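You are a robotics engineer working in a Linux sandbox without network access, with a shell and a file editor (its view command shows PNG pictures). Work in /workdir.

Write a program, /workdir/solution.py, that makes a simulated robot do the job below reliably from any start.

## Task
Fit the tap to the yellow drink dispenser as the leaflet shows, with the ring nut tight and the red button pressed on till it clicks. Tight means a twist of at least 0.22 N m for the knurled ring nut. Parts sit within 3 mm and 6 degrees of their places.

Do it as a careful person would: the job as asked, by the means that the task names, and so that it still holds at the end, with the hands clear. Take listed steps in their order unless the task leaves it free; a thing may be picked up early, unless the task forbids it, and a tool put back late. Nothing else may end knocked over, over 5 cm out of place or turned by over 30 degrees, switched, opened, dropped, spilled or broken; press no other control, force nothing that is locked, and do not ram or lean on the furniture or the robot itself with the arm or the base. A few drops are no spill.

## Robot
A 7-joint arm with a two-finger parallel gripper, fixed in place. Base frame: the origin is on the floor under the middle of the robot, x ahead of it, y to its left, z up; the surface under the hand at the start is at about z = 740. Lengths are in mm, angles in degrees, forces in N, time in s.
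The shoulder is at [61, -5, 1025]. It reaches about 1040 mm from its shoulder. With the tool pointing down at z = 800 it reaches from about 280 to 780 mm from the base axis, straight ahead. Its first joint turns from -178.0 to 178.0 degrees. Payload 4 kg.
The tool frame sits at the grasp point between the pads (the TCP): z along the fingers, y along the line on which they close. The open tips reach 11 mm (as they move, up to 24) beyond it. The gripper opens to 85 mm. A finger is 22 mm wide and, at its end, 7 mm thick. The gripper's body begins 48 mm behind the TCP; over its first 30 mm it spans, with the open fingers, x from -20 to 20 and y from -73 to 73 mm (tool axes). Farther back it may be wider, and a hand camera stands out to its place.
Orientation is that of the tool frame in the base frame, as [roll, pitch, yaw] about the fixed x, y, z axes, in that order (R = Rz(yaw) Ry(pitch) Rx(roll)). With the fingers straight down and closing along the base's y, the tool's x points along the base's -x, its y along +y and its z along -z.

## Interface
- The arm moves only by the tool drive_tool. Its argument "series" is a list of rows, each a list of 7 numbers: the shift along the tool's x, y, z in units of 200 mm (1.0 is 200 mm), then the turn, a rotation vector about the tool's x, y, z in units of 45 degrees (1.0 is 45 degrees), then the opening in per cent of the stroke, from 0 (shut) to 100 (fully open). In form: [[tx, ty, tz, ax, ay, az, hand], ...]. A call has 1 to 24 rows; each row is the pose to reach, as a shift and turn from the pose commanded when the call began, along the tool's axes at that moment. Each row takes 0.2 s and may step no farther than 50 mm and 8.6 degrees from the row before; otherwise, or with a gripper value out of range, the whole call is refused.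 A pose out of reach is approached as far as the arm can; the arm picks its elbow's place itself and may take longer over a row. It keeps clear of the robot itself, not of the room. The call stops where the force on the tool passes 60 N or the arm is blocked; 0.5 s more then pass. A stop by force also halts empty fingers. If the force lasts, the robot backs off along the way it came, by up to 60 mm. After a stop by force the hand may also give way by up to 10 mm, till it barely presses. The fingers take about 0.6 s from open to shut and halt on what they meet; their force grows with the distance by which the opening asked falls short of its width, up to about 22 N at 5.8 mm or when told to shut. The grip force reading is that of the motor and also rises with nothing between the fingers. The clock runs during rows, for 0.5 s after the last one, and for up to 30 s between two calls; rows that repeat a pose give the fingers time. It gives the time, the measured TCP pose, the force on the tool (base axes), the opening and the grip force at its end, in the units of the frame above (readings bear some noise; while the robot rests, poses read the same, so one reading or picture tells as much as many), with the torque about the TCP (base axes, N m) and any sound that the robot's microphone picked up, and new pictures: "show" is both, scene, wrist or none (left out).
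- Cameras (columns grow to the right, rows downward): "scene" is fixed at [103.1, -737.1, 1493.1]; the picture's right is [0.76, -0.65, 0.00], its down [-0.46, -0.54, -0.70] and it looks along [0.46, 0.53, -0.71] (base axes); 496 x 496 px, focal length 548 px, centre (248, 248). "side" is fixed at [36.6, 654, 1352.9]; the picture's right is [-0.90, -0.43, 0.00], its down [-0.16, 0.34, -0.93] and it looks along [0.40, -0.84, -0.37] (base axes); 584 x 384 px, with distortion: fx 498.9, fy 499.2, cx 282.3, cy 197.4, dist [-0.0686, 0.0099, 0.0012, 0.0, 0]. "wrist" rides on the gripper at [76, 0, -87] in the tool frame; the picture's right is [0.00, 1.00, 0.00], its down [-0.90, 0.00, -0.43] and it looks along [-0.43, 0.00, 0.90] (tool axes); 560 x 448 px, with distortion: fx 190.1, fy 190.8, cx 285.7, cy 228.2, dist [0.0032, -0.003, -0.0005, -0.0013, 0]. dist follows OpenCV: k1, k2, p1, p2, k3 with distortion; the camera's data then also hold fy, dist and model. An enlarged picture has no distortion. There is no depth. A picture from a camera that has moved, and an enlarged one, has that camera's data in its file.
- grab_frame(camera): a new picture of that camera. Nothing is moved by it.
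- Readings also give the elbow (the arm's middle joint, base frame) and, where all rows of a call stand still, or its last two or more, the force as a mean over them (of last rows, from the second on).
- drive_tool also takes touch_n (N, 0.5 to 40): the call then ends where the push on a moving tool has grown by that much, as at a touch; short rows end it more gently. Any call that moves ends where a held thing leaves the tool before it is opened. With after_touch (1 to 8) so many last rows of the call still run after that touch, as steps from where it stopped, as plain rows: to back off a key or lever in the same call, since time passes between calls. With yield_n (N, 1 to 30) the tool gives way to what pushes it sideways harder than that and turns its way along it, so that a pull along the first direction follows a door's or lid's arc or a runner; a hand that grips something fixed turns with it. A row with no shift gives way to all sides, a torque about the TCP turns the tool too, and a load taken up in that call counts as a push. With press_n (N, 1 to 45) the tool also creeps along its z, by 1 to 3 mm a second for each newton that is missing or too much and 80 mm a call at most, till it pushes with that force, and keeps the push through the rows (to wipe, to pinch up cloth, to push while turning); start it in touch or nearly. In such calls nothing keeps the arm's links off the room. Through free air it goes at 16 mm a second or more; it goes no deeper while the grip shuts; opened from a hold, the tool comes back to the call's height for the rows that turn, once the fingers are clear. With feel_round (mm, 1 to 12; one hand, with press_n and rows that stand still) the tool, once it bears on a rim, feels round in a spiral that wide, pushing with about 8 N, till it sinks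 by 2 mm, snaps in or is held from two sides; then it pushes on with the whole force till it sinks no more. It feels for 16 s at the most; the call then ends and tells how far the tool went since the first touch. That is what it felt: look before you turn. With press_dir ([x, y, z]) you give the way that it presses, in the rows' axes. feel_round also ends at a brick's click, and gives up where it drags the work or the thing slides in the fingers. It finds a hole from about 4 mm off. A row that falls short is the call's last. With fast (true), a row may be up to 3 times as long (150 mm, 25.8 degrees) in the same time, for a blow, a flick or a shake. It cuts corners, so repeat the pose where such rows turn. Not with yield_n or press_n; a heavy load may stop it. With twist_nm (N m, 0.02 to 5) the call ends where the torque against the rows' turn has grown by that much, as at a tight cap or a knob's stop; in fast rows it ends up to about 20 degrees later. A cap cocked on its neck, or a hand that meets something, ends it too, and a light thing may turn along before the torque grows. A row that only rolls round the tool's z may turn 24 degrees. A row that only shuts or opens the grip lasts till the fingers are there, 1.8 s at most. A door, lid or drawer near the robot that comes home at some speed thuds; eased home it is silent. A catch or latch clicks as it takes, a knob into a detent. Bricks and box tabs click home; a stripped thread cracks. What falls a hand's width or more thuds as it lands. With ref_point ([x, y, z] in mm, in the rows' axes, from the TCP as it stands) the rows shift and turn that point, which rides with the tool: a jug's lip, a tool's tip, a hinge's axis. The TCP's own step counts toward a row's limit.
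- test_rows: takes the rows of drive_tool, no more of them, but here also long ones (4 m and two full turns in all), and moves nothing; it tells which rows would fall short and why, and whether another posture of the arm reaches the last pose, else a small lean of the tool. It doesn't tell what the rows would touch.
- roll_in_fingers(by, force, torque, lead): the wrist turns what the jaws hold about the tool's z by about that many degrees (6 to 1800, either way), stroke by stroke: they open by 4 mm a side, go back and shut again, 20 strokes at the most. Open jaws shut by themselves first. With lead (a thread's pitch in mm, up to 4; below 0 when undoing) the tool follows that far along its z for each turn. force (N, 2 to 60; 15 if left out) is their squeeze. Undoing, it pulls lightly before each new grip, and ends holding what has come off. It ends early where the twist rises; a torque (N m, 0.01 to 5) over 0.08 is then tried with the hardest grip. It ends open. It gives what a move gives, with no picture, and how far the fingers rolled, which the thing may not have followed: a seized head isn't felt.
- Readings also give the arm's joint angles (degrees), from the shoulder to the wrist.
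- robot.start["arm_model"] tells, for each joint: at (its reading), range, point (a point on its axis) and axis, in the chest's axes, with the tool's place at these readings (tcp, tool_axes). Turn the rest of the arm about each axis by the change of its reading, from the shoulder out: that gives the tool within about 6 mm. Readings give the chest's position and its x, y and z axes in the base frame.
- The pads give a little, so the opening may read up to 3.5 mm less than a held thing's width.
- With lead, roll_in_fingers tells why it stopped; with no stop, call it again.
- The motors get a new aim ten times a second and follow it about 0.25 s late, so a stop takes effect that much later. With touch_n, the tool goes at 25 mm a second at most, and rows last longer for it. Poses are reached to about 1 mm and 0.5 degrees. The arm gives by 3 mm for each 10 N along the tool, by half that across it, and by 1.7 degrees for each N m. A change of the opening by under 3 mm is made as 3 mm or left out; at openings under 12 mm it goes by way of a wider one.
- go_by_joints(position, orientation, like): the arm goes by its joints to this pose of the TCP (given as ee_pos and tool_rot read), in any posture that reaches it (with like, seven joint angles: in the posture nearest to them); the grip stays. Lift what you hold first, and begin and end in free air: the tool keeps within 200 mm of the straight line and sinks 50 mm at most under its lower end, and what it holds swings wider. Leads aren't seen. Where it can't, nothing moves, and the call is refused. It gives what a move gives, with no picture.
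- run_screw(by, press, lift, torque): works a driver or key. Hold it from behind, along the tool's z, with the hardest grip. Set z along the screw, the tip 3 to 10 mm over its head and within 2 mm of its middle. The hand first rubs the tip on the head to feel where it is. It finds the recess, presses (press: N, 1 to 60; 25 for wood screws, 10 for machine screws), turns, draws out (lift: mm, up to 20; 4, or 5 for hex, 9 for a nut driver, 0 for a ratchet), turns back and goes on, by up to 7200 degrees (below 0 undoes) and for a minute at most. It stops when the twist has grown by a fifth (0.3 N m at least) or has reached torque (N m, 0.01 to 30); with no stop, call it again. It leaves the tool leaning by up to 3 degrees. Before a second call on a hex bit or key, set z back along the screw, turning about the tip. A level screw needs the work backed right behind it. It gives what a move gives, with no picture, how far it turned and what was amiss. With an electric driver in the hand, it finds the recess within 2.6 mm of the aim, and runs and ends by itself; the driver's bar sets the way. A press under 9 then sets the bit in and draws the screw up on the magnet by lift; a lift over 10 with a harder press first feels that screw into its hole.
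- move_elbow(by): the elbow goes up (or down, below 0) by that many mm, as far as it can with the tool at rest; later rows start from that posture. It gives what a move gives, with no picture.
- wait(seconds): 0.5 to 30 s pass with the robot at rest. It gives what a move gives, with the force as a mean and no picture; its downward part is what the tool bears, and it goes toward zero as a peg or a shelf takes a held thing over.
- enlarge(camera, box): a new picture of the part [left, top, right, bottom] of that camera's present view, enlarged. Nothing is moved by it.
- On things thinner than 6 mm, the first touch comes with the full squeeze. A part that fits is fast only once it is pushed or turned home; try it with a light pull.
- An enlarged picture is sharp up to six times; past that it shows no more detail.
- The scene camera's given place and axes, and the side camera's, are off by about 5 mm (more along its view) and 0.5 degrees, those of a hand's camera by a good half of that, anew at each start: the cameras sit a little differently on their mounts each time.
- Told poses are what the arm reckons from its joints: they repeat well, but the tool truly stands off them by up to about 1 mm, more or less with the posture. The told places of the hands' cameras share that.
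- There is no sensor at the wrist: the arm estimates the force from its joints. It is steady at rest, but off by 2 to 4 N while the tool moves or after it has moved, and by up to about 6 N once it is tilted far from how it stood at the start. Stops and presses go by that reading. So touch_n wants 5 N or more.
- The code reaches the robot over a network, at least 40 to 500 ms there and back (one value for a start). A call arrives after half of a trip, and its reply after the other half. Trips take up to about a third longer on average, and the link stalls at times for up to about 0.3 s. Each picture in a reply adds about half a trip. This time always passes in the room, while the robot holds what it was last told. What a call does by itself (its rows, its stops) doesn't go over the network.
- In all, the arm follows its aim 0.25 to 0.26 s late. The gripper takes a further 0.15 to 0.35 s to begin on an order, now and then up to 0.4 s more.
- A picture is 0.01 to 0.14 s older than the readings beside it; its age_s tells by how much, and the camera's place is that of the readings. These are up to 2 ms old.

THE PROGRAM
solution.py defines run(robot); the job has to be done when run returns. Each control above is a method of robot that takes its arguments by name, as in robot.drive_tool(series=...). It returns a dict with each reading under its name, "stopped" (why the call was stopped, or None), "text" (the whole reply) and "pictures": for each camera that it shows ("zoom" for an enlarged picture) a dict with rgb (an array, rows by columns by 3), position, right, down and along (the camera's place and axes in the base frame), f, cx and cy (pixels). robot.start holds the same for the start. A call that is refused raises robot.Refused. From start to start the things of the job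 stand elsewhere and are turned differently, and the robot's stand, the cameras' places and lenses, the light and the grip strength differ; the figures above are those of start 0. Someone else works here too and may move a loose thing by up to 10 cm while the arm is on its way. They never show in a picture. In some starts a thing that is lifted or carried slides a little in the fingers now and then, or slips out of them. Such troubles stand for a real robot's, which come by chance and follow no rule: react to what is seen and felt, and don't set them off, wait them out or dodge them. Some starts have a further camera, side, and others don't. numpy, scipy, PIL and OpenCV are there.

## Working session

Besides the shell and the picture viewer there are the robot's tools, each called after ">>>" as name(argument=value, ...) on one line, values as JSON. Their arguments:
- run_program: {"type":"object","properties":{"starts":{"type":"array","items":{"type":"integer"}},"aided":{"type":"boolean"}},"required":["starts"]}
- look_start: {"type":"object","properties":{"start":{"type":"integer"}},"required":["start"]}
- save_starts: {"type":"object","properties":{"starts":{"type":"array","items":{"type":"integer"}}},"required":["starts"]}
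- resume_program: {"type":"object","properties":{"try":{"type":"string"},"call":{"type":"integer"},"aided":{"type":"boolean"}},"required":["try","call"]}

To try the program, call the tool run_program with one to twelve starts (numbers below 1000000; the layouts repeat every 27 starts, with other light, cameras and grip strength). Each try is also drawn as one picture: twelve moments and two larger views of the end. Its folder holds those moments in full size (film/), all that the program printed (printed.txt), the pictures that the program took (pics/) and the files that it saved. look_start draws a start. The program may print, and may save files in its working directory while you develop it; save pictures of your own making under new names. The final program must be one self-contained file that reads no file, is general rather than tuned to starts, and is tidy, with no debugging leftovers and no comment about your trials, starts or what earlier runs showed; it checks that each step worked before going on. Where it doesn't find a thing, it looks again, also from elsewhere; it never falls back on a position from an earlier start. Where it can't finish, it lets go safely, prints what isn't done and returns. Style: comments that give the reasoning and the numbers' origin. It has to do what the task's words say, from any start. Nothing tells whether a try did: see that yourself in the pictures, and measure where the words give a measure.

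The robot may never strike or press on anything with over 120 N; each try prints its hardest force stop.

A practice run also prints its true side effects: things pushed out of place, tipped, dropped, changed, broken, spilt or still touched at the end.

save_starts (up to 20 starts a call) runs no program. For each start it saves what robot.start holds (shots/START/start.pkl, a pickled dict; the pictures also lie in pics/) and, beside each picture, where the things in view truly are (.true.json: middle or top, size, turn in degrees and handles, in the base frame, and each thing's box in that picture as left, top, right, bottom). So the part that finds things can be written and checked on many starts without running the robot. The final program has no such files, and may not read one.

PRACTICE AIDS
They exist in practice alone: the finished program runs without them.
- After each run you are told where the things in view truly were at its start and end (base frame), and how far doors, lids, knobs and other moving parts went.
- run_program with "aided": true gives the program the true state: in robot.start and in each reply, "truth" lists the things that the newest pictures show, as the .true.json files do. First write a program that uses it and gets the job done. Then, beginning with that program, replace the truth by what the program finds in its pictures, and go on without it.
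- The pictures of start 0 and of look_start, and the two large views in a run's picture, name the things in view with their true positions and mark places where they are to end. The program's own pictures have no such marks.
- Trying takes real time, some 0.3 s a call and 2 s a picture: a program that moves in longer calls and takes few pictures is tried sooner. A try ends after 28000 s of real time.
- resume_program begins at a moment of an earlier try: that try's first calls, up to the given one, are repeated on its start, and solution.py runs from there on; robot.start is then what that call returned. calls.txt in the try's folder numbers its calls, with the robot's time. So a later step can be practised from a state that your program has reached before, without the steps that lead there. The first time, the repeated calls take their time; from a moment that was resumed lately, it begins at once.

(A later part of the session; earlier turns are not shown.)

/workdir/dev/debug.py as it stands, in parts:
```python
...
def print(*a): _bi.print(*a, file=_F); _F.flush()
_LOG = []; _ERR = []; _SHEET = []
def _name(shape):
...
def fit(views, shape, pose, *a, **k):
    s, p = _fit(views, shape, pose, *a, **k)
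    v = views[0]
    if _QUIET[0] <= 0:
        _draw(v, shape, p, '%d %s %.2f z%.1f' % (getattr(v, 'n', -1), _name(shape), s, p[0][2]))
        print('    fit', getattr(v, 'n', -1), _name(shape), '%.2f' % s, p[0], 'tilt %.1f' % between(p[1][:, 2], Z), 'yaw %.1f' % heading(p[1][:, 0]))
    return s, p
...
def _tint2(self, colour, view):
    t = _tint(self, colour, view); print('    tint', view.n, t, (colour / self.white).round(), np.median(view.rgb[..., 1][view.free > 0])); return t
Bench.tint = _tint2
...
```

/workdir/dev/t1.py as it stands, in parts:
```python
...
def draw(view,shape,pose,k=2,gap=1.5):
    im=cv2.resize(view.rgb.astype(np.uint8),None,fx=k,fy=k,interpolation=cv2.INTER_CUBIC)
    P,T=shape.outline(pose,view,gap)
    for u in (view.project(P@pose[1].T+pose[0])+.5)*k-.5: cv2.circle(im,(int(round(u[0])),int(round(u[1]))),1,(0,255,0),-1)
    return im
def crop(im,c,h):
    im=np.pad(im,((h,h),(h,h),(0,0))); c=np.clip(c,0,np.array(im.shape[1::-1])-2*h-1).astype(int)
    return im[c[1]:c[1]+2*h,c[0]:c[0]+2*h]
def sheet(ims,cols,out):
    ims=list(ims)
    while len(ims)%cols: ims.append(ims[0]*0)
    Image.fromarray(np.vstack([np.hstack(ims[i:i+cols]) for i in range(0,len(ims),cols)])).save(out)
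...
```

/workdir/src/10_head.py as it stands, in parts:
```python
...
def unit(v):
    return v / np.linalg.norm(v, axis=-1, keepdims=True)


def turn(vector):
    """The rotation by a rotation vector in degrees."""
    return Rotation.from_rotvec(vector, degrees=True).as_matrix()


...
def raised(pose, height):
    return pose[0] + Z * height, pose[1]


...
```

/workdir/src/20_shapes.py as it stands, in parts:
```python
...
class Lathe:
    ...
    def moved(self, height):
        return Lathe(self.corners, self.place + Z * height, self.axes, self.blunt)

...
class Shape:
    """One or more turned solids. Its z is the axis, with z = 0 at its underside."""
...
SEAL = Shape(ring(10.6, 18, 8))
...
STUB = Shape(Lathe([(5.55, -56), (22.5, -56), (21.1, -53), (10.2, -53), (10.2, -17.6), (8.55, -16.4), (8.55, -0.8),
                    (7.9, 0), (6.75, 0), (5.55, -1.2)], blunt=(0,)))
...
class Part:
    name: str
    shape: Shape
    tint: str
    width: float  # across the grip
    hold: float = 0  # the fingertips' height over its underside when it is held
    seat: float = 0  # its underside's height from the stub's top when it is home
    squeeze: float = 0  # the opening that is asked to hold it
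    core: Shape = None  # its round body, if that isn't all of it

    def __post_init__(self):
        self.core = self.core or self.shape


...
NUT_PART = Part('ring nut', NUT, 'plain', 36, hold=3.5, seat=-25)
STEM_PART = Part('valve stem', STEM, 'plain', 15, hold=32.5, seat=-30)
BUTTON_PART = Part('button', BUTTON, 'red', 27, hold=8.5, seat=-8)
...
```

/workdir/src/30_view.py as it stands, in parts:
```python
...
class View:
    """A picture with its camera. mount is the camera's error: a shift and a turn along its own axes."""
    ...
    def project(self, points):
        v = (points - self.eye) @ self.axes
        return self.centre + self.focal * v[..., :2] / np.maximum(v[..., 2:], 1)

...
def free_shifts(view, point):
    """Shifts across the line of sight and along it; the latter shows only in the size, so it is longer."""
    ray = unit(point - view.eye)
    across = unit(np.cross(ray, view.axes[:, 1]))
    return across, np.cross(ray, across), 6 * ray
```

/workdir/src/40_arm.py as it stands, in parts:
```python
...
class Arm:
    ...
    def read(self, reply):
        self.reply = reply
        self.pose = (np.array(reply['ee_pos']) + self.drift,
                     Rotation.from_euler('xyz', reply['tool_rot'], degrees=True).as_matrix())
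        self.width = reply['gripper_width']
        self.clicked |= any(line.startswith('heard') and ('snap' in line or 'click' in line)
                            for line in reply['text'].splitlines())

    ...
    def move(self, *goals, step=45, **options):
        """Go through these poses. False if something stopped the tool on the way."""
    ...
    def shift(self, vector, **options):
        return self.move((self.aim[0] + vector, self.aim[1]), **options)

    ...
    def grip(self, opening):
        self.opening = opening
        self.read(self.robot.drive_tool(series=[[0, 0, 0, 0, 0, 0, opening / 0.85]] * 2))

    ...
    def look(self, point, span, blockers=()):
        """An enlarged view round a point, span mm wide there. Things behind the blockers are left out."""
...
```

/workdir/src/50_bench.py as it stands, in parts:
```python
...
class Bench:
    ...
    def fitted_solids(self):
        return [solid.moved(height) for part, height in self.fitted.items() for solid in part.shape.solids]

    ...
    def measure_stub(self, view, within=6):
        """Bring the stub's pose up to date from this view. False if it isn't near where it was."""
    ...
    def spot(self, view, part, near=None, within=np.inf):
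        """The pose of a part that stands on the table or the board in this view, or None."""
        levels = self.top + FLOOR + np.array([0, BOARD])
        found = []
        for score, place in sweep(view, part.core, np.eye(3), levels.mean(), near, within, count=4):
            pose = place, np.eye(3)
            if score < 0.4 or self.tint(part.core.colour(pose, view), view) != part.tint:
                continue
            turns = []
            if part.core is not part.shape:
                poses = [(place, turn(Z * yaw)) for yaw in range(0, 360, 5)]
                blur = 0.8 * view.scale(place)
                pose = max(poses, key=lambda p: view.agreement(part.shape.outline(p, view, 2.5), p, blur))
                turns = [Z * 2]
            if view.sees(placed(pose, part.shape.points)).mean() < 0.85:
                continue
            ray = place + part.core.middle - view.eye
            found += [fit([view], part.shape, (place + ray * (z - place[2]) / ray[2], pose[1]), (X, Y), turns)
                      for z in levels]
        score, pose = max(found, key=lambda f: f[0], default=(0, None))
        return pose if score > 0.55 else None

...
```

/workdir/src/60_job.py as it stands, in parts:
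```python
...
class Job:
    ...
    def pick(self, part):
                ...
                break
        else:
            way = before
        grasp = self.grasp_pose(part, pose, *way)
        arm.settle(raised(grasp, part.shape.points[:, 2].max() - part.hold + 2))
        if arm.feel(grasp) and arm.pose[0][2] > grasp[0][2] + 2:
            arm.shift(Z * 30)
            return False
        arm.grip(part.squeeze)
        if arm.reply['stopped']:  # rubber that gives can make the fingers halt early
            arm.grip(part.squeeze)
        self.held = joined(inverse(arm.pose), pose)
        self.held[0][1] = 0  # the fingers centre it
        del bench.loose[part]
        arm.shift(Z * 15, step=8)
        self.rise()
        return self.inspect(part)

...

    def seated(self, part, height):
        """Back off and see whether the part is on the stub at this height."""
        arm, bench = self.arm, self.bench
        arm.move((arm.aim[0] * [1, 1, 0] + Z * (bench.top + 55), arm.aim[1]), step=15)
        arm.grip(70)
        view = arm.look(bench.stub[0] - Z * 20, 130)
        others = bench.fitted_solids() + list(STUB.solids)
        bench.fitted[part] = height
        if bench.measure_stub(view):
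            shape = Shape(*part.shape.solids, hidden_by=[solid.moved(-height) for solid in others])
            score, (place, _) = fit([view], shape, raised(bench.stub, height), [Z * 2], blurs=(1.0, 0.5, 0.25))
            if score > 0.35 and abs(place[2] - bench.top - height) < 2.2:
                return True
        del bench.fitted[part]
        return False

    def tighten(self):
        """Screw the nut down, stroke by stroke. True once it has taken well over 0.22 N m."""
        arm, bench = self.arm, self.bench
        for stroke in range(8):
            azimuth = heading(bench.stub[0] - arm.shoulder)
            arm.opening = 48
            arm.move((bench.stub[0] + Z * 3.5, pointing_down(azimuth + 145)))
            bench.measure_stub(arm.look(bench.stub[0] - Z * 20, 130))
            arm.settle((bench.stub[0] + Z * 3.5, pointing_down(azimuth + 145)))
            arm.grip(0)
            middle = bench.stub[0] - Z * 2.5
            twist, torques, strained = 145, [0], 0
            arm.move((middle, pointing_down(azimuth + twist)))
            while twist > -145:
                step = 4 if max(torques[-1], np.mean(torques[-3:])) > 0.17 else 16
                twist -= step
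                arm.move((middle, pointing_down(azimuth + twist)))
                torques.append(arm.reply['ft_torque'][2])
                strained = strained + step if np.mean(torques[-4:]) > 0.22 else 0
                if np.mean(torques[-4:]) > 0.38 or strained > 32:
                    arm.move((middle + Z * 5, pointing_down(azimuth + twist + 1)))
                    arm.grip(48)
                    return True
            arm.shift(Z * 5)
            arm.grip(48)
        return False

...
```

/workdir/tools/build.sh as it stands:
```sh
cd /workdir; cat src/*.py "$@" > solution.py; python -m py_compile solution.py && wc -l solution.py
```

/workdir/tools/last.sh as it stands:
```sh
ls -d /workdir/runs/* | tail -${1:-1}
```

```bash
cd /workdir; wc -l src/*; cut -c1-190 runs/014_start0/trace.txt | sed -n '8,$p'
```

```text
   76 src/10_head.py
  144 src/20_shapes.py
  143 src/30_view.py
  177 src/40_arm.py
  227 src/50_bench.py
  273 src/60_job.py
 1040 total
  < measure_stub True [ 586.47 -248.57  940.  ] -46.8 
  < find_dispenser None [ 586.47 -248.57  940.  ] -46.8 
  > calibrate #7
      #8 drive 6 16.5 [586.7, -248.4, 985.4] [-180.0, -0.2, -25.0] F [-0.2, 2.6, 0.0] Tz 0.01 w 60.0 0.0 j7 2.8
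  > measure_stub #9
  < measure_stub True [ 587.74 -249.74  940.  ] -47.0 
      #10 drive 2 19.4 [587.5, -247.7, 985.2] [179.9, -0.3, -25.0] F [-0.5, 1.9, -0.1] Tz 0.03 w 0.0 18.2 j7 2.8
      #11 drive 13 22.2 [587.1, -249.4, 964.0] [-180.0, -0.2, -25.0] F [-0.7, 1.7, 1.2] Tz -0.02 w 0.0 18.1 j7 3.0 stopped in row 10: the force on the tool changed by as much as was asked; t
      #12 drive 2 23.4 [586.7, -250.7, 982.0] [179.9, -0.3, -25.0] F [-0.1, 1.8, -0.6] Tz 0.05 w 0.0 17.3 j7 3.1
      #13 drive 2 25.2 [586.8, -250.8, 982.0] [179.9, -0.3, -25.0] F [-0.1, 1.8, -0.8] Tz 0.04 w 60.0 0.0 j7 3.1
      #14 drive 2 26.4 [586.8, -250.8, 982.0] [179.9, -0.3, -25.0] F [-0.1, 1.8, -0.8] Tz 0.04 w 60.0 0.0 j7 3.1
      #16 drive 16 30.9 [588.0, -250.0, 982.1] [179.9, 0.0, 94.8] F [-0.1, 3.1, -2.1] Tz -0.01 w 60.0 0.2 j7 111.9
      #18 drive 9 34.0 [537.6, -285.6, 988.0] [-180.0, -0.1, 34.9] F [-0.2, 1.6, -0.6] Tz 0.05 w 60.0 0.0 j7 63.0
      #20 drive 9 37.1 [552.3, -232.6, 1109.8] [180.0, -0.2, -25.1] F [-0.6, 2.2, -0.1] Tz 0.09 w 60.0 0.0 j7 2.2
      #22 drive 9 40.2 [582.9, -187.6, 987.4] [179.8, 0.1, -85.4] F [-0.2, 1.0, -1.3] Tz 0.01 w 60.0 0.1 j7 -58.0
      #24 drive 9 43.2 [588.7, -249.4, 980.9] [179.9, -0.1, -145.3] F [-0.4, 2.3, 0.0] Tz 0.01 w 60.0 0.2 j7 -107.1
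  < calibrate True [ 587.34 -247.27  939.94] -47.0 [-1.92  1.76  0.62  0.34 -0.06  0.19]
  > survey #25
      #26 drive 8 48.6 [608.8, -329.8, 1039.1] [179.9, -0.1, -115.2] F [-0.5, 2.4, -1.0] Tz -0.01 w 85.2 0.0 j7 -78.6
    tint 10 wood [97. 87. 53.] 103.0
    tint 10 plain [118. 113. 109.] 103.0
    tint 10 wood [110.  96.  80.] 103.0
    tint 10 plain [118. 115. 110.] 103.0
    tint 10 plain [101.  99.  95.] 103.0
    tint 10 plain [120. 118. 112.] 103.0
      #28 drive 8 52.6 [438.6, -253.3, 1039.1] [179.9, -0.2, -115.2] F [0.5, 2.2, -0.2] Tz 0.11 w 85.2 0.0 j7 -71.9
      #30 drive 9 56.8 [497.1, -467.2, 1039.5] [179.9, -0.3, -131.1] F [0.2, 3.3, -1.1] Tz 0.0 w 85.2 0.1 j7 -77.6
    tint 12 blue [121. 146. 201.] 122.0
    tint 12 black [54. 54. 56.] 122.0
    tint 12 red [150.  62.  54.] 122.0
    tint 12 wood [136. 116.  90.] 122.0
    tint 12 blue [118. 143. 199.] 122.0
    fit 12 spout 0.84 [ 492.8  -406.18  739.94] tilt 0.0 yaw -90.1
    fit 12 spout 0.88 [ 491.92 -408.22  747.94] tilt 0.0 yaw -90.2
    tint 12 black [52. 52. 54.] 122.0
    tint 12 red [149.  59.  50.] 122.0
    tint 12 wood [135. 115.  91.] 122.0
    tint 12 blue [119. 144. 200.] 122.0
    tint 12 black [54. 53. 55.] 122.0
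    tint 12 red [153.  59.  49.] 122.0
    tint 12 wood [133. 113.  89.] 122.0
    tint 12 blue [ 64.  88. 149.] 122.0
    tint 12 red [195.  79.  75.] 122.0
    tint 12 wood [121. 103.  83.] 122.0
    tint 12 red [192.  75.  71.] 122.0
    fit 12 button 0.87 [ 556.09 -397.43  739.94] tilt 0.0 yaw 0.0
    fit 12 button 0.89 [ 553.86 -400.11  747.94] tilt 0.0 yaw 0.0
    tint 12 red [193.  76.  72.] 122.0
    fit 12 button 0.64 [ 551.89 -402.49  739.94] tilt 0.0 yaw 0.0
    fit 12 button 0.64 [ 550.24 -405.51  747.94] tilt 0.0 yaw 0.0
    tint 12 wood [154. 132. 102.] 122.0
    tint 12 plain [86. 81. 72.] 122.0
    tint 12 wood [160. 136. 107.] 122.0
    fit 12 holder 0.85 [ 553.83 -475.12  739.94] tilt 0.0 yaw 0.0
    fit 12 holder 0.82 [ 551.73 -476.15  747.94] tilt 0.0 yaw 0.0
    tint 12 red [190.  72.  67.] 122.0
    tint 12 plain [77. 78. 72.] 122.0
    tint 12 black [59. 58. 61.] 122.0
      #32 drive 8 61.7 [301.2, -385.9, 1039.9] [180.0, -0.2, -139.3] F [0.3, 2.9, -1.1] Tz 0.02 w 85.2 0.0 j7 -69.3
    tint 13 black [63. 62. 65.] 133.0
    fit 13 seal 0.94 [ 436.47 -380.86  739.94] tilt 0.0 yaw 0.0
    fit 13 seal 0.95 [ 432.54 -381.9   747.94] tilt 0.0 yaw 0.0
    tint 13 blue [ 74. 114. 185.] 133.0
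    tint 13 blue [ 73. 114. 187.] 133.0
    fit 13 spout 0.93 [ 496.2  -407.26  739.94] tilt 0.0 yaw -91.6
    fit 13 spout 0.93 [ 491.   -407.96  747.94] tilt 0.0 yaw -91.6
    tint 13 black [64. 64. 67.] 133.0
    tint 13 black [65. 64. 67.] 133.0
    tint 13 blue [ 74. 114. 186.] 133.0
    tint 13 wood [141. 122.  99.] 133.0
    tint 13 black [67. 68. 71.] 133.0
    tint 13 black [74. 69. 72.] 133.0
    tint 13 black [53. 69. 69.] 133.0
    tint 13 black [60. 72. 72.] 133.0
    tint 13 black [65. 64. 68.] 133.0
    tint 13 black [66. 65. 68.] 133.0
    tint 13 plain [72. 87. 91.] 133.0
    tint 13 blue [ 63.  88. 111.] 133.0
      #34 drive 8 66.5 [351.2, -570.2, 1040.2] [-179.9, -0.2, -146.9] F [1.2, 1.3, 0.0] Tz -0.02 w 85.2 0.0 j7 -76.5
    tint 14 black [61. 61. 64.] 130.0
    fit 14 seal 0.94 [ 436.03 -377.48  739.94] tilt 0.0 yaw 0.0
    fit 14 seal 0.96 [ 433.03 -382.31  747.94] tilt 0.0 yaw 0.0
    tint 14 plain [233. 248. 260.] 130.0
    tint 14 blue [ 74. 114. 187.] 130.0
    tint 14 black [62. 61. 65.] 130.0
    tint 14 plain [232. 248. 260.] 130.0
    tint 14 blue [ 73. 113. 187.] 130.0
    tint 14 black [61. 61. 64.] 130.0
    tint 14 plain [232. 248. 260.] 130.0
    fit 14 nut 0.81 [ 494.93 -559.18  739.94] tilt 0.0 yaw 0.0
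    fit 14 nut 0.79 [ 490.44 -560.31  747.94] tilt 0.0 yaw 0.0
    tint 14 blue [ 73. 114. 182.] 130.0
    tint 14 black [65. 64. 67.] 130.0
    tint 14 black [63. 63. 66.] 130.0
    tint 14 plain [82. 82. 82.] 130.0
    tint 14 black [64. 66. 61.] 130.0
    tint 14 black [63. 62. 64.] 130.0
    tint 14 plain [112. 112. 111.] 130.0
    tint 14 blue [ 69.  91. 148.] 130.0
    tint 14 black [91. 71. 47.] 130.0
      #36 drive 10 71.9 [121.8, -451.0, 1039.7] [-180.0, 0.0, -163.6] F [0.2, 2.3, 0.6] Tz 0.1 w 84.7 0.1 j7 -66.8
    tint 15 plain [46. 53. 59.] 63.0
      #38 drive 8 76.0 [182.4, -627.7, 1040.2] [-179.9, 0.1, -163.1] F [-0.7, 1.7, -1.1] Tz 0.03 w 85.2 0.1 j7 -75.8
    tint 16 red [13.  6.  3.] 80.0
    fit 16 button 0.35 [ 230.56 -689.84  739.94] tilt 0.0 yaw 0.0
    fit 16 button 0.31 [ 228.35 -688.76  747.94] tilt 0.0 yaw 0.0
    tint 16 black [37. 42. 47.] 80.0
      #40 drive 20 82.7 [608.9, -329.7, 1038.8] [179.6, 0.0, -8.5] F [-1.0, 2.3, -1.7] Tz 0.06 w 84.7 0.0 j7 25.9
      #41 drive 13 86.1 [699.7, -35.6, 1039.1] [179.9, 0.2, 80.8] F [0.3, 1.4, -1.8] Tz -0.02 w 84.7 0.1 j7 85.2
      #43 drive 8 90.2 [511.7, 62.7, 1038.9] [-179.8, -0.1, 88.7] F [-0.6, 1.5, -0.4] Tz 0.08 w 84.7 0.2 j7 81.4
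      #45 drive 20 96.8 [314.6, -377.3, 1039.5] [-179.9, 0.0, -66.0] F [0.4, 1.8, -0.7] Tz 0.07 w 84.7 0.0 j7 6.5
      #46 drive 17 100.9 [-69.0, -435.6, 1040.2] [-179.9, 0.0, 172.3] F [1.9, 1.4, -0.8] Tz -0.04 w 85.2 0.0 j7 -49.7
    tint 19 wood [57. 48. 36.] 61.0
    tint 19 black [22. 21. 22.] 61.0
      #48 drive 20 107.5 [475.3, -369.6, 1039.3] [179.6, 0.3, -33.2] F [0.4, 2.5, -1.2] Tz -0.13 w 85.2 0.1 j7 21.3
      #49 drive 18 111.8 [685.2, 142.0, 1039.7] [179.8, 0.1, 96.9] F [0.4, 1.9, -0.8] Tz 0.11 w 84.7 0.1 j7 85.5
      #51 drive 10 116.3 [446.3, 241.8, 1039.1] [-179.9, -0.1, 113.4] F [1.3, 2.5, -0.4] Tz 0.11 w 85.2 0.1 j7 82.3
    tint 21 black [35. 28. 24.] 130.0
      #53 drive 8 120.3 [622.3, 308.5, 1039.0] [-180.0, -0.2, 113.0] F [0.4, 0.0, -2.0] Tz 0.03 w 85.2 0.1 j7 85.3
    tint 22 plain [86. 82. 84.] 104.0
    fit 22 stem 0.45 [575.75 332.47 739.94] tilt 0.0 yaw 0.0
    fit 22 stem 0.51 [575.27 333.66 747.94] tilt 0.0 yaw 0.0
      #55 drive 11 125.2 [314.7, 378.6, 1038.8] [180.0, 0.1, 137.2] F [1.2, 2.3, -0.7] Tz 0.07 w 85.2 0.0 j7 79.7
    tint 23 plain [74. 68. 67.] 57.0
  < {'spout': [491.0, -408.0, 747.9], 'button': [553.9, -400.1, 747.9], 'holder': [553.8, -475.1, 739.9], 'seal': [433.0, -382.3, 747.9], 'ring nut': [494.9, -559.2, 739.9]}
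  < get_ready None
  > fit_part seal #56
  > pick seal #56
  > choose_grasp seal #56
  < choose_grasp (40, 0)
      #57 drive 20 133.1 [505.7, -276.8, 1028.9] [-179.8, -0.2, 53.3] F [0.6, 2.5, -0.6] Tz 0.03 w 48.0 0.0 j7 96.0
      #58 drive 5 134.8 [433.7, -383.0, 1028.0] [180.0, 0.0, 39.8] F [-0.4, 2.6, -1.4] Tz -0.01 w 48.0 0.0 j7 97.3
      #59 drive 20 141.9 [434.0, -383.1, 873.3] [180.0, 0.1, 39.8] F [1.1, 1.2, -0.1] Tz 0.18 w 48.0 0.0 j7 101.3
      #60 drive 7 144.8 [434.1, -383.3, 826.8] [180.0, 0.0, 39.8] F [0.9, 2.4, -0.1] Tz 0.03 w 48.0 0.1 j7 103.3
    tint 24 black [33. 32. 32.] 105.0
    fit 24 seal 0.82 [ 431.33 -384.69  739.94] tilt 0.0 yaw 0.0
    fit 24 seal 0.94 [ 433.57 -382.14  747.94] tilt 0.0 yaw 0.0
    tint 24 blue [51. 62. 92.] 105.0
    tint 24 black [33. 32. 32.] 105.0
    tint 24 plain [68. 80. 97.] 105.0
    tint 24 blue [ 74.  95. 143.] 105.0
    fit 24 spout 0.77 [ 492.42 -412.45  739.94] tilt 0.0 yaw -90.1
    fit 24 spout 0.93 [ 492.21 -407.89  747.94] tilt 0.0 yaw -90.0
    tint 24 black [36. 36. 34.] 105.0
    tint 24 black [33. 31. 32.] 105.0
    tint 24 blue [ 59.  72. 110.] 105.0
    tint 24 blue [ 72.  93. 140.] 105.0
    tint 24 black [35. 34. 34.] 105.0
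    tint 24 black [40. 36. 36.] 105.0
    tint 24 wood [66. 60. 52.] 105.0
    tint 24 wood [65. 59. 51.] 105.0
    tint 24 black [42. 39. 36.] 105.0
    tint 24 black [44. 53. 47.] 105.0
    tint 24 plain [70. 63. 62.] 105.0
    tint 25 black [33. 32. 32.] 79.0
    fit 25 seal 0.51 [ 430.69 -383.86  739.94] tilt 0.0 yaw 0.0
    fit 25 seal 0.92 [ 433.59 -382.27  747.94] tilt 0.0 yaw 0.0
    tint 25 black [33. 32. 32.] 79.0
    fit 25 seal 0.38 [ 434.15 -382.17  739.94] tilt 0.0 yaw 0.0
    fit 25 seal 0.92 [ 433.59 -382.27  747.94] tilt 0.0 yaw 0.0
    tint 25 black [34. 33. 31.] 79.0
    fit 25 seal 0.38 [ 434.15 -382.17  739.94] tilt 0.0 yaw 0.0
    fit 25 seal 0.29 [ 436.2  -376.85  747.94] tilt 0.0 yaw 0.0
  > choose_grasp seal #62
  < choose_grasp (40, 0)
      #63 drive 3 150.9 [432.7, -382.7, 780.4] [180.0, 0.0, 39.8] F [0.1, 2.4, -0.1] Tz -0.01 w 48.0 0.1 j7 104.6
      #64 drive 2 152.1 [433.5, -383.4, 780.7] [180.0, 0.0, 39.8] F [-0.7, 2.7, -1.2] Tz -0.01 w 48.0 0.0 j7 104.6
      #65 drive 4 153.7 [434.0, -383.1, 771.2] [180.0, 0.0, 39.8] F [0.0, 2.1, -0.2] Tz -0.05 w 48.0 0.0 j7 104.7
      #66 drive 2 156.0 [433.8, -383.0, 771.0] [-180.0, 0.0, 40.3] F [-1.0, 2.4, 1.4] Tz -0.04 w 33.1 3.1 j7 105.2 stopped in row 2: the held thing left the tool; the commanded pose is now t
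      #67 drive 2 157.2 [433.7, -382.8, 771.1] [-180.0, 0.0, 40.3] F [0.1, 0.9, -0.8] Tz -0.04 w 41.3 0.0 j7 105.2 stopped in row 2: the held thing left the tool; the commanded pose is now t
      #68 drive 3 158.6 [434.2, -382.7, 786.1] [-180.0, 0.0, 40.3] F [-0.2, 2.5, -2.4] Tz -0.07 w 32.9 2.6 j7 104.6
      #69 drive 7 161.6 [433.8, -382.9, 1026.5] [-180.0, 0.0, 40.4] F [-0.1, 1.8, 0.4] Tz 0.14 w 32.9 2.1 j7 97.2
  > inspect seal #69
    fit 26 seal 0.78 [ 434.05 -381.45 1004.31] tilt 1.4 yaw 2.6
  < inspect True [ 0.86 -0.19 22.29] axis [-0.02 -0.   -1.  ] x [ 0.76  0.65 -0.02]
  < pick True
  > place seal #70
      #71 drive 13 166.6 [530.6, -219.1, 974.0] [-179.8, 1.3, -26.2] F [0.5, 1.9, -2.3] Tz 0.19 w 32.9 2.1 j7 18.2
  > inspect seal #71
    fit 27 seal 0.84 [ 531.12 -218.74  951.71] tilt 0.2 yaw -64.0
  < inspect True [ 0.67 -0.09 22.13] axis [-0.02 -0.   -1.  ] x [ 0.76  0.65 -0.02]
  > measure_stub #73
    fit 28 stub 0.78 [ 587.67 -247.24  939.94] tilt 0.0 yaw -47.0
  < measure_stub True [ 587.67 -247.24  939.94] -47.3 
      #74 drive 3 169.5 [586.4, -245.5, 967.5] [-180.0, 1.4, -26.7] F [-1.5, 2.4, 0.3] Tz 0.06 w 32.9 2.5 j7 15.3
      #75 drive 2 170.8 [587.1, -247.1, 968.6] [-180.0, 1.3, -26.7] F [-1.1, 2.0, -0.3] Tz 0.08 w 32.9 2.5 j7 15.4
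  > inspect seal #75
    fit 29 seal 0.77 [ 587.02 -246.75  946.42] tilt 0.1 yaw -64.5
  < inspect True [ 0.68 -0.01 22.21] axis [-0.02 -0.   -1.  ] x [ 0.76  0.65 -0.02]
      #77 drive 2 172.7 [587.6, -247.5, 965.4] [-180.0, 1.3, -26.6] F [0.0, 2.9, -0.9] Tz 0.11 w 32.9 2.1 j7 15.4
      #78 drive 20 177.6 [587.4, -247.9, 910.0] [-180.0, 1.0, -27.0] F [-1.4, 2.4, 4.4] Tz 0.14 w 34.8 10.9 j7 17.4
      #79 drive 1 178.6 [587.4, -247.9, 910.0] [-180.0, 1.0, -27.0] F [-1.3, 2.4, 4.0] Tz 0.14 w 34.8 10.8 j7 17.4
  < place True
  > let_go seal #79
      #80 drive 2 180.6 [587.5, -247.8, 910.0] [180.0, 1.2, -27.0] F [-0.1, 1.7, -0.9] Tz 0.13 w 44.4 0.1 j7 17.3
  < let_go None
  > seated seal #80
      #81 drive 7 182.8 [587.4, -247.5, 995.5] [180.0, 1.1, -27.0] F [-0.3, 3.0, -1.6] Tz 0.11 w 44.4 0.1 j7 14.0
      #82 drive 2 184.6 [587.5, -247.4, 995.3] [180.0, 1.1, -27.0] F [-0.3, 3.0, -1.6] Tz 0.11 w 70.3 0.1 j7 14.1
  > measure_stub #83
    fit 30 stub 0.69 [ 587.54 -247.25  939.94] tilt 0.0 yaw -47.3
  < measure_stub True [ 587.54 -247.25  939.94] -47.3 
    fit 30 seal 0.87 [ 587.54 -247.25  889.67] tilt 0.0 yaw -47.3
  < seated False
Traceback (most recent call last):
  File "solution.py", line 1117, in run
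    try: _run(r)
         ~~~~^^^
  File "solution.py", line 1038, in run
    job.fit_part(part)
    ~~~~~~~~~~~~^^^^^^
  File "solution.py", line 1099, in g
    try: r = f(self, *a, **k)
             ~^^^^^^^^^^^^^^^
  File "solution.py", line 1030, in fit_part
    raise Trouble('not seated')
<run_path>.Trouble: not seated
```

View /workdir/runs/014_start0/fits1.jpg

```text
The path /workdir/runs/014_start0/fits1.jpg does not exist. Please provide a valid path.
```

```bash
cd /workdir; ls runs/014_start0; cat > dev/lg.py <<'E'
import pickle,time,sys,glob
from PIL import Image
for f in sorted(glob.glob('/workdir/src/*.py')): exec(open(f).read())
exec(open('/workdir/dev/t1.py').read().split("if __name__")[0].split("linewidth=200)")[1])
np.set_printoptions(suppress=True,precision=2,linewidth=200)
def load(run):
    L=pickle.load(open(f'/workdir/runs/{run}/log.pkl','rb')); V=[]
    for n,l in enumerate(L):
        p=dict(l['picture']); p['rgb']=cv2.imdecode(p['rgb'],1); v=View(p,l['mount']); v.free=cv2.imdecode(l['free'],0); v.n=n; v.l=l
        v.truth={t['name'].split()[-1]:t for t in (l['truth'] or [])}; V.append(v)
    return V
E
cat > /tmp/a.py <<'E'
exec(open('/workdir/dev/lg.py').read())
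V=load('014_start0'); v=V[30]
S=np.array([587.54,-247.25,939.94]); ax=turn(Z*-47.3)
sh=Shape(*SEAL.solids,hidden_by=[s.moved(53) for s in STUB.solids])
s,p=fit([v],sh,(S-Z*53,ax),free_shifts(v,S-Z*53)); print(s,p[0])
s2,p2=fit([v],sh,(S-Z*53,ax),(X,Y)); print(s2,p2[0])
im=draw(v,Shape(*STUB.solids,hidden_by=[SEAL.solids[0].moved(-53)]),(S,ax),3); c=3*v.project(S-Z*30)
sheet([crop(im,c,400),crop(draw(v,sh,(S-Z*53,ax),3),c,400)],2,'/tmp/a.png')
E
python /tmp/a.py
```

```text
calls.txt
film
film.png
fits0.jpg
log.pkl
pics
printed.txt
solution.py
trace.txt
0.873641917421457 [ 586.46 -246.75  885.89]
0.8761208573751946 [ 586.71 -246.9   886.94]
```

View /tmp/a.png

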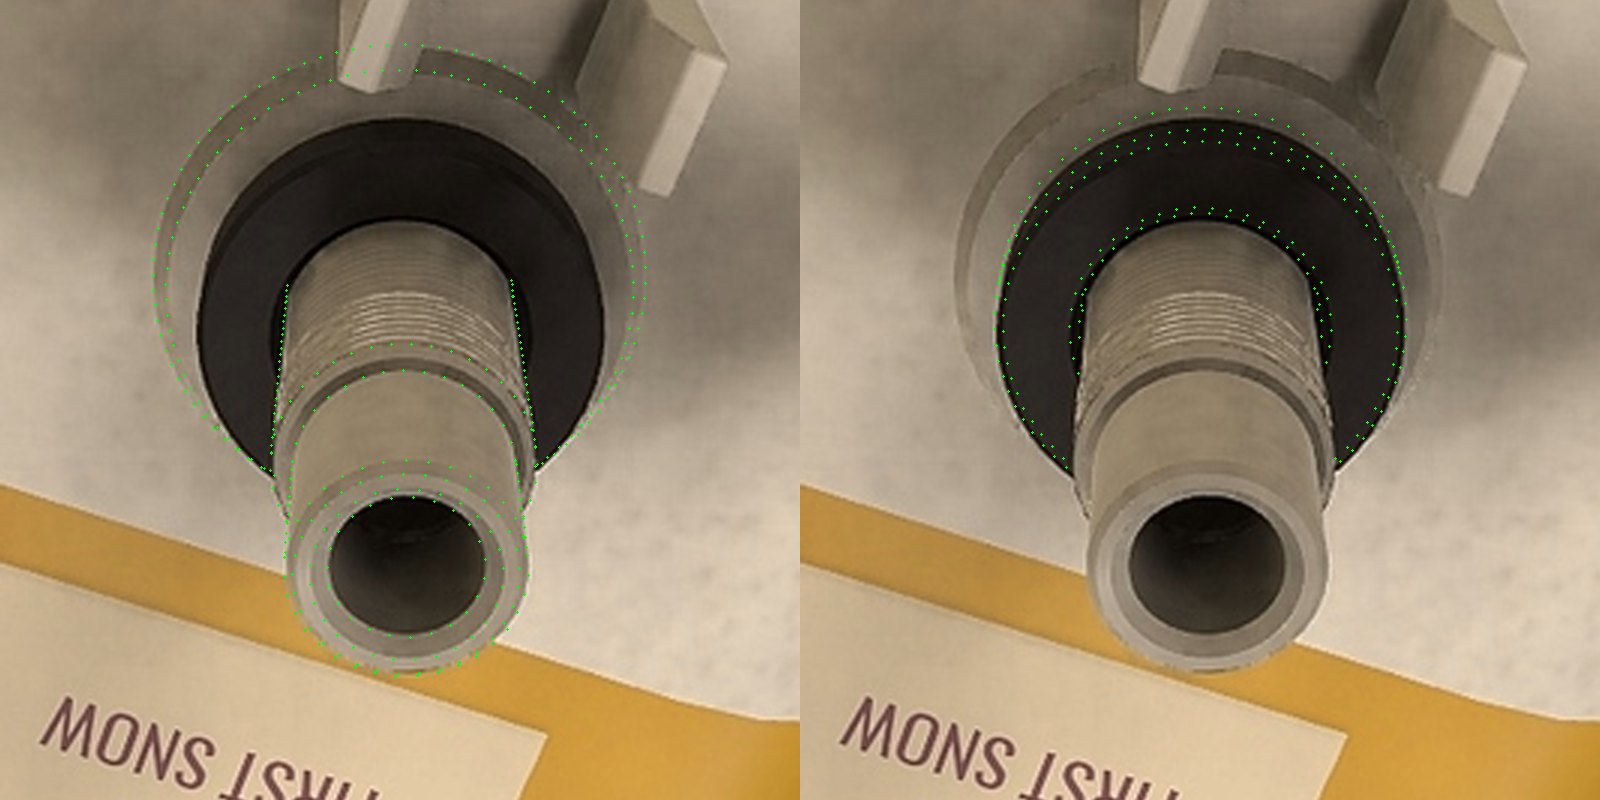

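```bash
cd /workdir; cat > solution.py <<'E'
def run(robot):
    def sh(tag,r): print(tag,r['t'],r['gripper_width'],r['grasp_force'],r['stopped'],'|',[l for l in r['text'].split('\n') if 'stop' in l or 'grip' in l and 'gripper_w' not in l])
    def g(mm,n=2): sh(f'g{mm}x{n}',robot.drive_tool(series=[[0,0,0,0,0,0,mm/.85]]*n))
    g(31.5); sh('wait',robot.wait(seconds=1)); g(31.5); g(31.5); g(31.5)
    g(48); g(31.5,1); g(31.5,1); g(31.5,1); g(31.5,1)
    g(48); g(38); g(31.5); g(31.5); g(31.5)
    g(48); sh('slow',robot.drive_tool(series=[[0,0,0,0,0,0,m/.85] for m in (44,40,37,34,31,31,31,31)])); g(31); g(31)
    g(48); g(30); g(30); g(30)
    g(48); sh('moving',robot.drive_tool(series=[[0,0,.0005*(k%2),0,0,0,31.5/.85] for k in range(8)])); g(31.5); g(31.5)
E
```

```text
(no output)
```

>>> resume_program(try="014_start0", call=65)

```text
start 0: the program ran to its end; ended at 200 s after 27 calls; force stops 0; side effects: tap seal is still touched; picture: runs/015_start0/film.png
truly, at the start (base frame, mm): drink dispenser middle [531.0, -186.0, 840.0], turned -47.0 degrees; tap seal middle [434.0, -384.0, 752.0], turned 113.0 degrees; tap spout middle [493.0, -424.0, 758.0], turned -90.0 degrees; valve stem middle [438.0, -569.0, 760.0], turned -109.0 degrees; knurled ring nut middle [496.0, -561.0, 747.0], turned 153.0 degrees; tap button middle [555.0, -402.0, 759.0], turned -90.0 degrees
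truly, at the end (base frame, mm): drink dispenser middle [531.0, -186.0, 840.0], turned -47.0 degrees; tap seal middle [434.0, -384.0, 752.0], turned 115.0 degrees; tap spout middle [493.0, -424.0, 758.0], turned -90.0 degrees; valve stem middle [438.0, -569.0, 760.0], turned -109.0 degrees; knurled ring nut middle [496.0, -561.0, 747.0], turned 153.0 degrees; tap button middle [555.0, -402.0, 759.0], turned -90.0 degrees; tap parts board middle [495.0, -440.0, 752.0], turned -90.0 degrees; dispenser leaflet middle [819.0, -319.0, 873.0], turned -97.0 degrees
g31.5x2 155.9 33.1 2.5 stopped in row 2: the held thing left the tool; the commanded pose is now the measured one | ['stopped in row 2: the held thing left the tool; the commanded pose is now the measured one']
wait 157.7 32.9 1.9 None | []
g31.5x2 158.8 32.9 2.3 None | []
g31.5x2 160.0 32.9 2.5 None | []
g31.5x2 161.2 32.9 2.4 None | []
g48x2 162.8 48.7 0.0 None | []
g31.5x1 165.3 33.6 0.1 stopped in row 1: the held thing left the tool; the commanded pose is now the measured one | ['stopped in row 1: the held thing left the tool; the commanded pose is now the measured one']
g31.5x1 167.3 30.7 13.7 stopped in row 1: the held thing left the tool; the commanded pose is now the measured one | ['stopped in row 1: the held thing left the tool; the commanded pose is now the measured one']
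g31.5x1 169.0 31.2 4.4 None | []
g31.5x1 170.0 31.2 4.1 None | []
g48x2 172.0 48.0 0.0 None | []
g38x2 173.4 37.9 0.2 None | []
g31.5x2 175.5 34.1 0.1 stopped in row 2: the held thing left the tool; the commanded pose is now the measured one | ['stopped in row 2: the held thing left the tool; the commanded pose is now the measured one']
g31.5x2 177.0 34.1 0.1 stopped in row 2: the held thing left the tool; the commanded pose is now the measured one | ['stopped in row 2: the held thing left the tool; the commanded pose is now the measured one']
g31.5x2 178.6 41.3 0.1 stopped in row 2: the held thing left the tool; the commanded pose is now the measured one | ['stopped in row 2: the held thing left the tool; the commanded pose is now the measured one']
g48x2 180.2 48.5 0.1 None | []
slow 184.1 33.6 4.1 stopped in row 8: the held thing left the tool; the commanded pose is now the measured one | ['stopped in row 8: the held thing left the tool; the commanded pose is now the measured one']
g31x2 185.5 39.6 1.8 stopped in row 2: the held thing left the tool; the commanded pose is now the measured one | ['stopped in row 2: the held thing left the tool; the commanded pose is now the measured one']
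g31x2 186.8 31.9 3.0 None | []
g48x2 188.4 48.0 0.1 None | []
g30x2 190.6 31.2 4.8 None | []
g30x2 191.8 31.2 4.6 None | []
g30x2 193.0 31.2 4.3 None | []
g48x2 194.8 48.0 0.2 None | []
moving 197.8 31.9 3.6 None | []
g31.5x2 199.1 31.9 3.3 None | []
g31.5x2 200.3 31.9 3.5 None | []
```

```bash
cd /workdir; cat $(sh tools/last.sh)/printed.txt | cut -c1-330
```

```text
g31.5x2 155.9 33.1 2.5 stopped in row 2: the held thing left the tool; the commanded pose is now the measured one | ['stopped in row 2: the held thing left the tool; the commanded pose is now the measured one']
wait 157.7 32.9 1.9 None | []
g31.5x2 158.8 32.9 2.3 None | []
g31.5x2 160.0 32.9 2.5 None | []
g31.5x2 161.2 32.9 2.4 None | []
g48x2 162.8 48.7 0.0 None | []
g31.5x1 165.3 33.6 0.1 stopped in row 1: the held thing left the tool; the commanded pose is now the measured one | ['stopped in row 1: the held thing left the tool; the commanded pose is now the measured one']
g31.5x1 167.3 30.7 13.7 stopped in row 1: the held thing left the tool; the commanded pose is now the measured one | ['stopped in row 1: the held thing left the tool; the commanded pose is now the measured one']
g31.5x1 169.0 31.2 4.4 None | []
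g31.5x1 170.0 31.2 4.1 None | []
g48x2 172.0 48.0 0.0 None | []
g38x2 173.4 37.9 0.2 None | []
g31.5x2 175.5 34.1 0.1 stopped in row 2: the held thing left the tool; the commanded pose is now the measured one | ['stopped in row 2: the held thing left the tool; the commanded pose is now the measured one']
g31.5x2 177.0 34.1 0.1 stopped in row 2: the held thing left the tool; the commanded pose is now the measured one | ['stopped in row 2: the held thing left the tool; the commanded pose is now the measured one']
g31.5x2 178.6 41.3 0.1 stopped in row 2: the held thing left the tool; the commanded pose is now the measured one | ['stopped in row 2: the held thing left the tool; the commanded pose is now the measured one']
g48x2 180.2 48.5 0.1 None | []
slow 184.1 33.6 4.1 stopped in row 8: the held thing left the tool; the commanded pose is now the measured one | ['stopped in row 8: the held thing left the tool; the commanded pose is now the measured one']
g31x2 185.5 39.6 1.8 stopped in row 2: the held thing left the tool; the commanded pose is now the measured one | ['stopped in row 2: the held thing left the tool; the commanded pose is now the measured one']
g31x2 186.8 31.9 3.0 None | []
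g48x2 188.4 48.0 0.1 None | []
g30x2 190.6 31.2 4.8 None | []
g30x2 191.8 31.2 4.6 None | []
g30x2 193.0 31.2 4.3 None | []
g48x2 194.8 48.0 0.2 None | []
moving 197.8 31.9 3.6 None | []
g31.5x2 199.1 31.9 3.3 None | []
g31.5x2 200.3 31.9 3.5 None | []
```

```bash
cd /workdir; python - <<'E'
def sub(p,a,b):
    s=open(p).read(); assert a in s,(p,a); open(p,'w').write(s.replace(a,b))
sub('src/20_shapes.py',"    tint: str\n","    tints: str\n")
sub('src/20_shapes.py',"STEM, 'plain', 15","STEM, 'plain or black', 15")
sub('src/50_bench.py',"view) != part.tint:","view) not in part.tints:")
sub('src/60_job.py',"""        arm.grip(part.squeeze)
        if arm.reply['stopped']:  # rubber that gives can make the fingers halt early
            arm.grip(part.squeeze)
""","""        for _ in range(6):  # rubber that gives can make the fingers halt early
            arm.grip(part.squeeze)
            if not arm.reply['stopped']:
                break
""")
s=open('src/60_job.py').read()
a=s.index("    def seated("); b=s.index("    def tighten(")
s=s[:a]+'''    def seated(self, part, height):
        """Back off and see whether the part is on the stub at this height.

        It has play there, which one view would take for height, so there is one from above and one aslant."""
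        arm, bench = self.arm, self.bench
        arm.move((arm.aim[0] * [1, 1, 0] + Z * (bench.top + 55), arm.aim[1]), step=15)
        arm.grip(70)
        views = [arm.look(bench.stub[0] - Z * 20, 130)]
        arm.shift(-70 * unit(arm.aim[1][:, 0] * [1, 1, 0]))
        views.append(arm.look(bench.stub[0] - Z * 20, 130))
        others = bench.fitted_solids() + list(STUB.solids)
        bench.fitted[part] = height
        if bench.measure_stub(views[1]):
            shape = Shape(*part.shape.solids, hidden_by=[solid.moved(-height) for solid in others])
            score, (place, _) = fit(views, shape, raised(bench.stub, height), (X, Y, Z * 2), blurs=(1.0, 0.5, 0.25))
            if score > 0.35 and np.linalg.norm(place - bench.stub[0] - Z * height) < 2.4:
                return True
        del bench.fitted[part]
        return False

'''+s[b:]
open('src/60_job.py','w').write(s)
sub('dev/debug.py',"print('    tint', view.n","_TINT.append((view.n, t, (colour / self.white).round())); return t; print('    tint', view.n")
sub('dev/debug.py',"_LOG = []; _ERR","_TINT = []; _LOG = []; _ERR")
E
sh tools/build.sh dev/debug.py
```

```text
1129 solution.py
```

>>> run_program(starts=[0,1,4,6], aided=true)

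```text
start 0: the program ran to its end; ended at 797 s after 432 calls; force stops 0; side effects: none; picture: runs/016_start0/film.png
truly, at the start (base frame, mm): drink dispenser middle [531.0, -186.0, 840.0], turned -47.0 degrees; tap seal middle [434.0, -384.0, 752.0], turned 113.0 degrees; tap spout middle [493.0, -424.0, 758.0], turned -90.0 degrees; valve stem middle [438.0, -569.0, 760.0], turned -109.0 degrees; knurled ring nut middle [496.0, -561.0, 747.0], turned 153.0 degrees; tap button middle [555.0, -402.0, 759.0], turned -90.0 degrees
truly, at the end (base frame, mm): drink dispenser middle [558.0, -172.0, 840.0], turned -26.0 degrees; tap seal middle [634.0, -209.0, 891.0], turned 68.0 degrees; tap spout middle [647.0, -216.0, 905.0], turned -27.0 degrees; valve stem middle [438.0, -569.0, 760.0], turned -109.0 degrees; knurled ring nut middle [635.0, -209.0, 925.0], turned 28.0 degrees; tap button middle [555.0, -402.0, 759.0], turned -90.0 degrees; dispenser leaflet middle [819.0, -319.0, 873.0], turned -97.0 degrees; tap parts board middle [495.0, -440.0, 752.0], turned -90.0 degrees
Trouble('not seated') END real 343 s, 432 calls, 65 looks

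start 1: the program ran to its end; ended at 254 s after 126 calls; force stops 0; side effects: tap spout is still touched; picture: runs/016_start1/film.png
truly, at the start (base frame, mm): drink dispenser middle [287.0, -403.0, 840.0], turned 119.0 degrees; tap seal middle [100.0, -521.0, 752.0], turned -133.0 degrees; tap spout middle [129.0, -578.0, 758.0], turned -133.0 degrees; valve stem middle [-25.0, -644.0, 760.0], turned -115.0 degrees; knurled ring nut middle [26.0, -706.0, 747.0], turned -168.0 degrees; tap button middle [167.0, -611.0, 759.0], turned 141.0 degrees; tap parts board middle [119.0, -591.0, 752.0], turned -133.0 degrees
truly, at the end (base frame, mm): drink dispenser middle [285.0, -399.0, 840.0], turned 119.0 degrees; tap seal middle [243.0, -324.0, 891.0], turned 164.0 degrees; tap spout middle [128.0, -579.0, 1010.0], turned -133.0 degrees; valve stem middle [-25.0, -644.0, 760.0], turned -115.0 degrees; knurled ring nut middle [26.0, -706.0, 747.0], turned -168.0 degrees; tap button middle [167.0, -611.0, 759.0], turned 141.0 degrees; tap parts board middle [119.0, -591.0, 752.0], turned -133.0 degrees; dispenser leaflet middle [420.0, -740.0, 873.0], turned -146.0 degrees
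Trouble('place failed') END real 116 s, 126 calls, 38 looks

start 4: the program ran to its end; ended at 741 s after 449 calls; force stops 0; side effects: none; picture: runs/016_start4/film.png
truly, at the start (base frame, mm): drink dispenser middle [319.0, -415.0, 840.0], turned -76.0 degrees; tap seal middle [140.0, -538.0, 752.0], turned -136.0 degrees; tap spout middle [165.0, -597.0, 758.0], turned -136.0 degrees; valve stem middle [76.0, -689.0, 760.0], turned 27.0 degrees; knurled ring nut middle [82.0, -767.0, 747.0], turned -33.0 degrees; tap button middle [224.0, -626.0, 759.0], turned -136.0 degrees; tap parts board middle [155.0, -609.0, 752.0], turned -136.0 degrees
truly, at the end (base frame, mm): drink dispenser middle [317.0, -460.0, 840.0], turned -95.0 degrees; tap seal middle [310.0, -544.0, 891.0], turned 149.0 degrees; tap spout middle [309.0, -558.0, 905.0], turned -94.0 degrees; valve stem middle [76.0, -689.0, 760.0], turned 27.0 degrees; knurled ring nut middle [310.0, -545.0, 925.0], turned -41.0 degrees; tap button middle [224.0, -626.0, 759.0], turned -137.0 degrees; dispenser leaflet middle [439.0, -754.0, 873.0], turned -147.0 degrees; tap parts board middle [155.0, -609.0, 752.0], turned -137.0 degrees
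Trouble('not seated') END real 275 s, 449 calls, 63 looks

start 6: the program ran to its end; ended at 657 s after 422 calls; force stops 0; side effects: none; picture: runs/016_start6/film.png
truly, at the start (base frame, mm): drink dispenser middle [526.0, -170.0, 840.0], turned -128.0 degrees; tap seal middle [394.0, -383.0, 752.0], turned -88.0 degrees; tap spout middle [455.0, -403.0, 758.0], turned -88.0 degrees; valve stem middle [419.0, -547.0, 760.0], turned -129.0 degrees; knurled ring nut middle [489.0, -552.0, 747.0], turned 100.0 degrees; tap button middle [514.0, -414.0, 759.0], turned 77.0 degrees
truly, at the end (base frame, mm): drink dispenser middle [487.0, -157.0, 840.0], turned -128.0 degrees; tap seal middle [435.0, -224.0, 891.0], turned -96.0 degrees; tap spout middle [445.0, -214.0, 905.0], turned 46.0 degrees; valve stem middle [419.0, -547.0, 760.0], turned -129.0 degrees; knurled ring nut middle [435.0, -225.0, 926.0], turned -129.0 degrees; tap button middle [514.0, -415.0, 759.0], turned 77.0 degrees; dispenser leaflet middle [818.0, -219.0, 873.0], turned -86.0 degrees; tap parts board middle [458.0, -419.0, 752.0], turned -88.0 degrees
truly, parts that move: brown mailer front wall turns from 90 (shut) to 0 (open) degrees: 0 at the start, 0 to 0 on the way, 0 at the end; brown mailer right front ear turns from 90 (shut) to 0 (open) degrees: -0 at the start, -0 to -0 on the way, -0 at the end
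Trouble('not seated') END real 250 s, 422 calls, 67 looks
```

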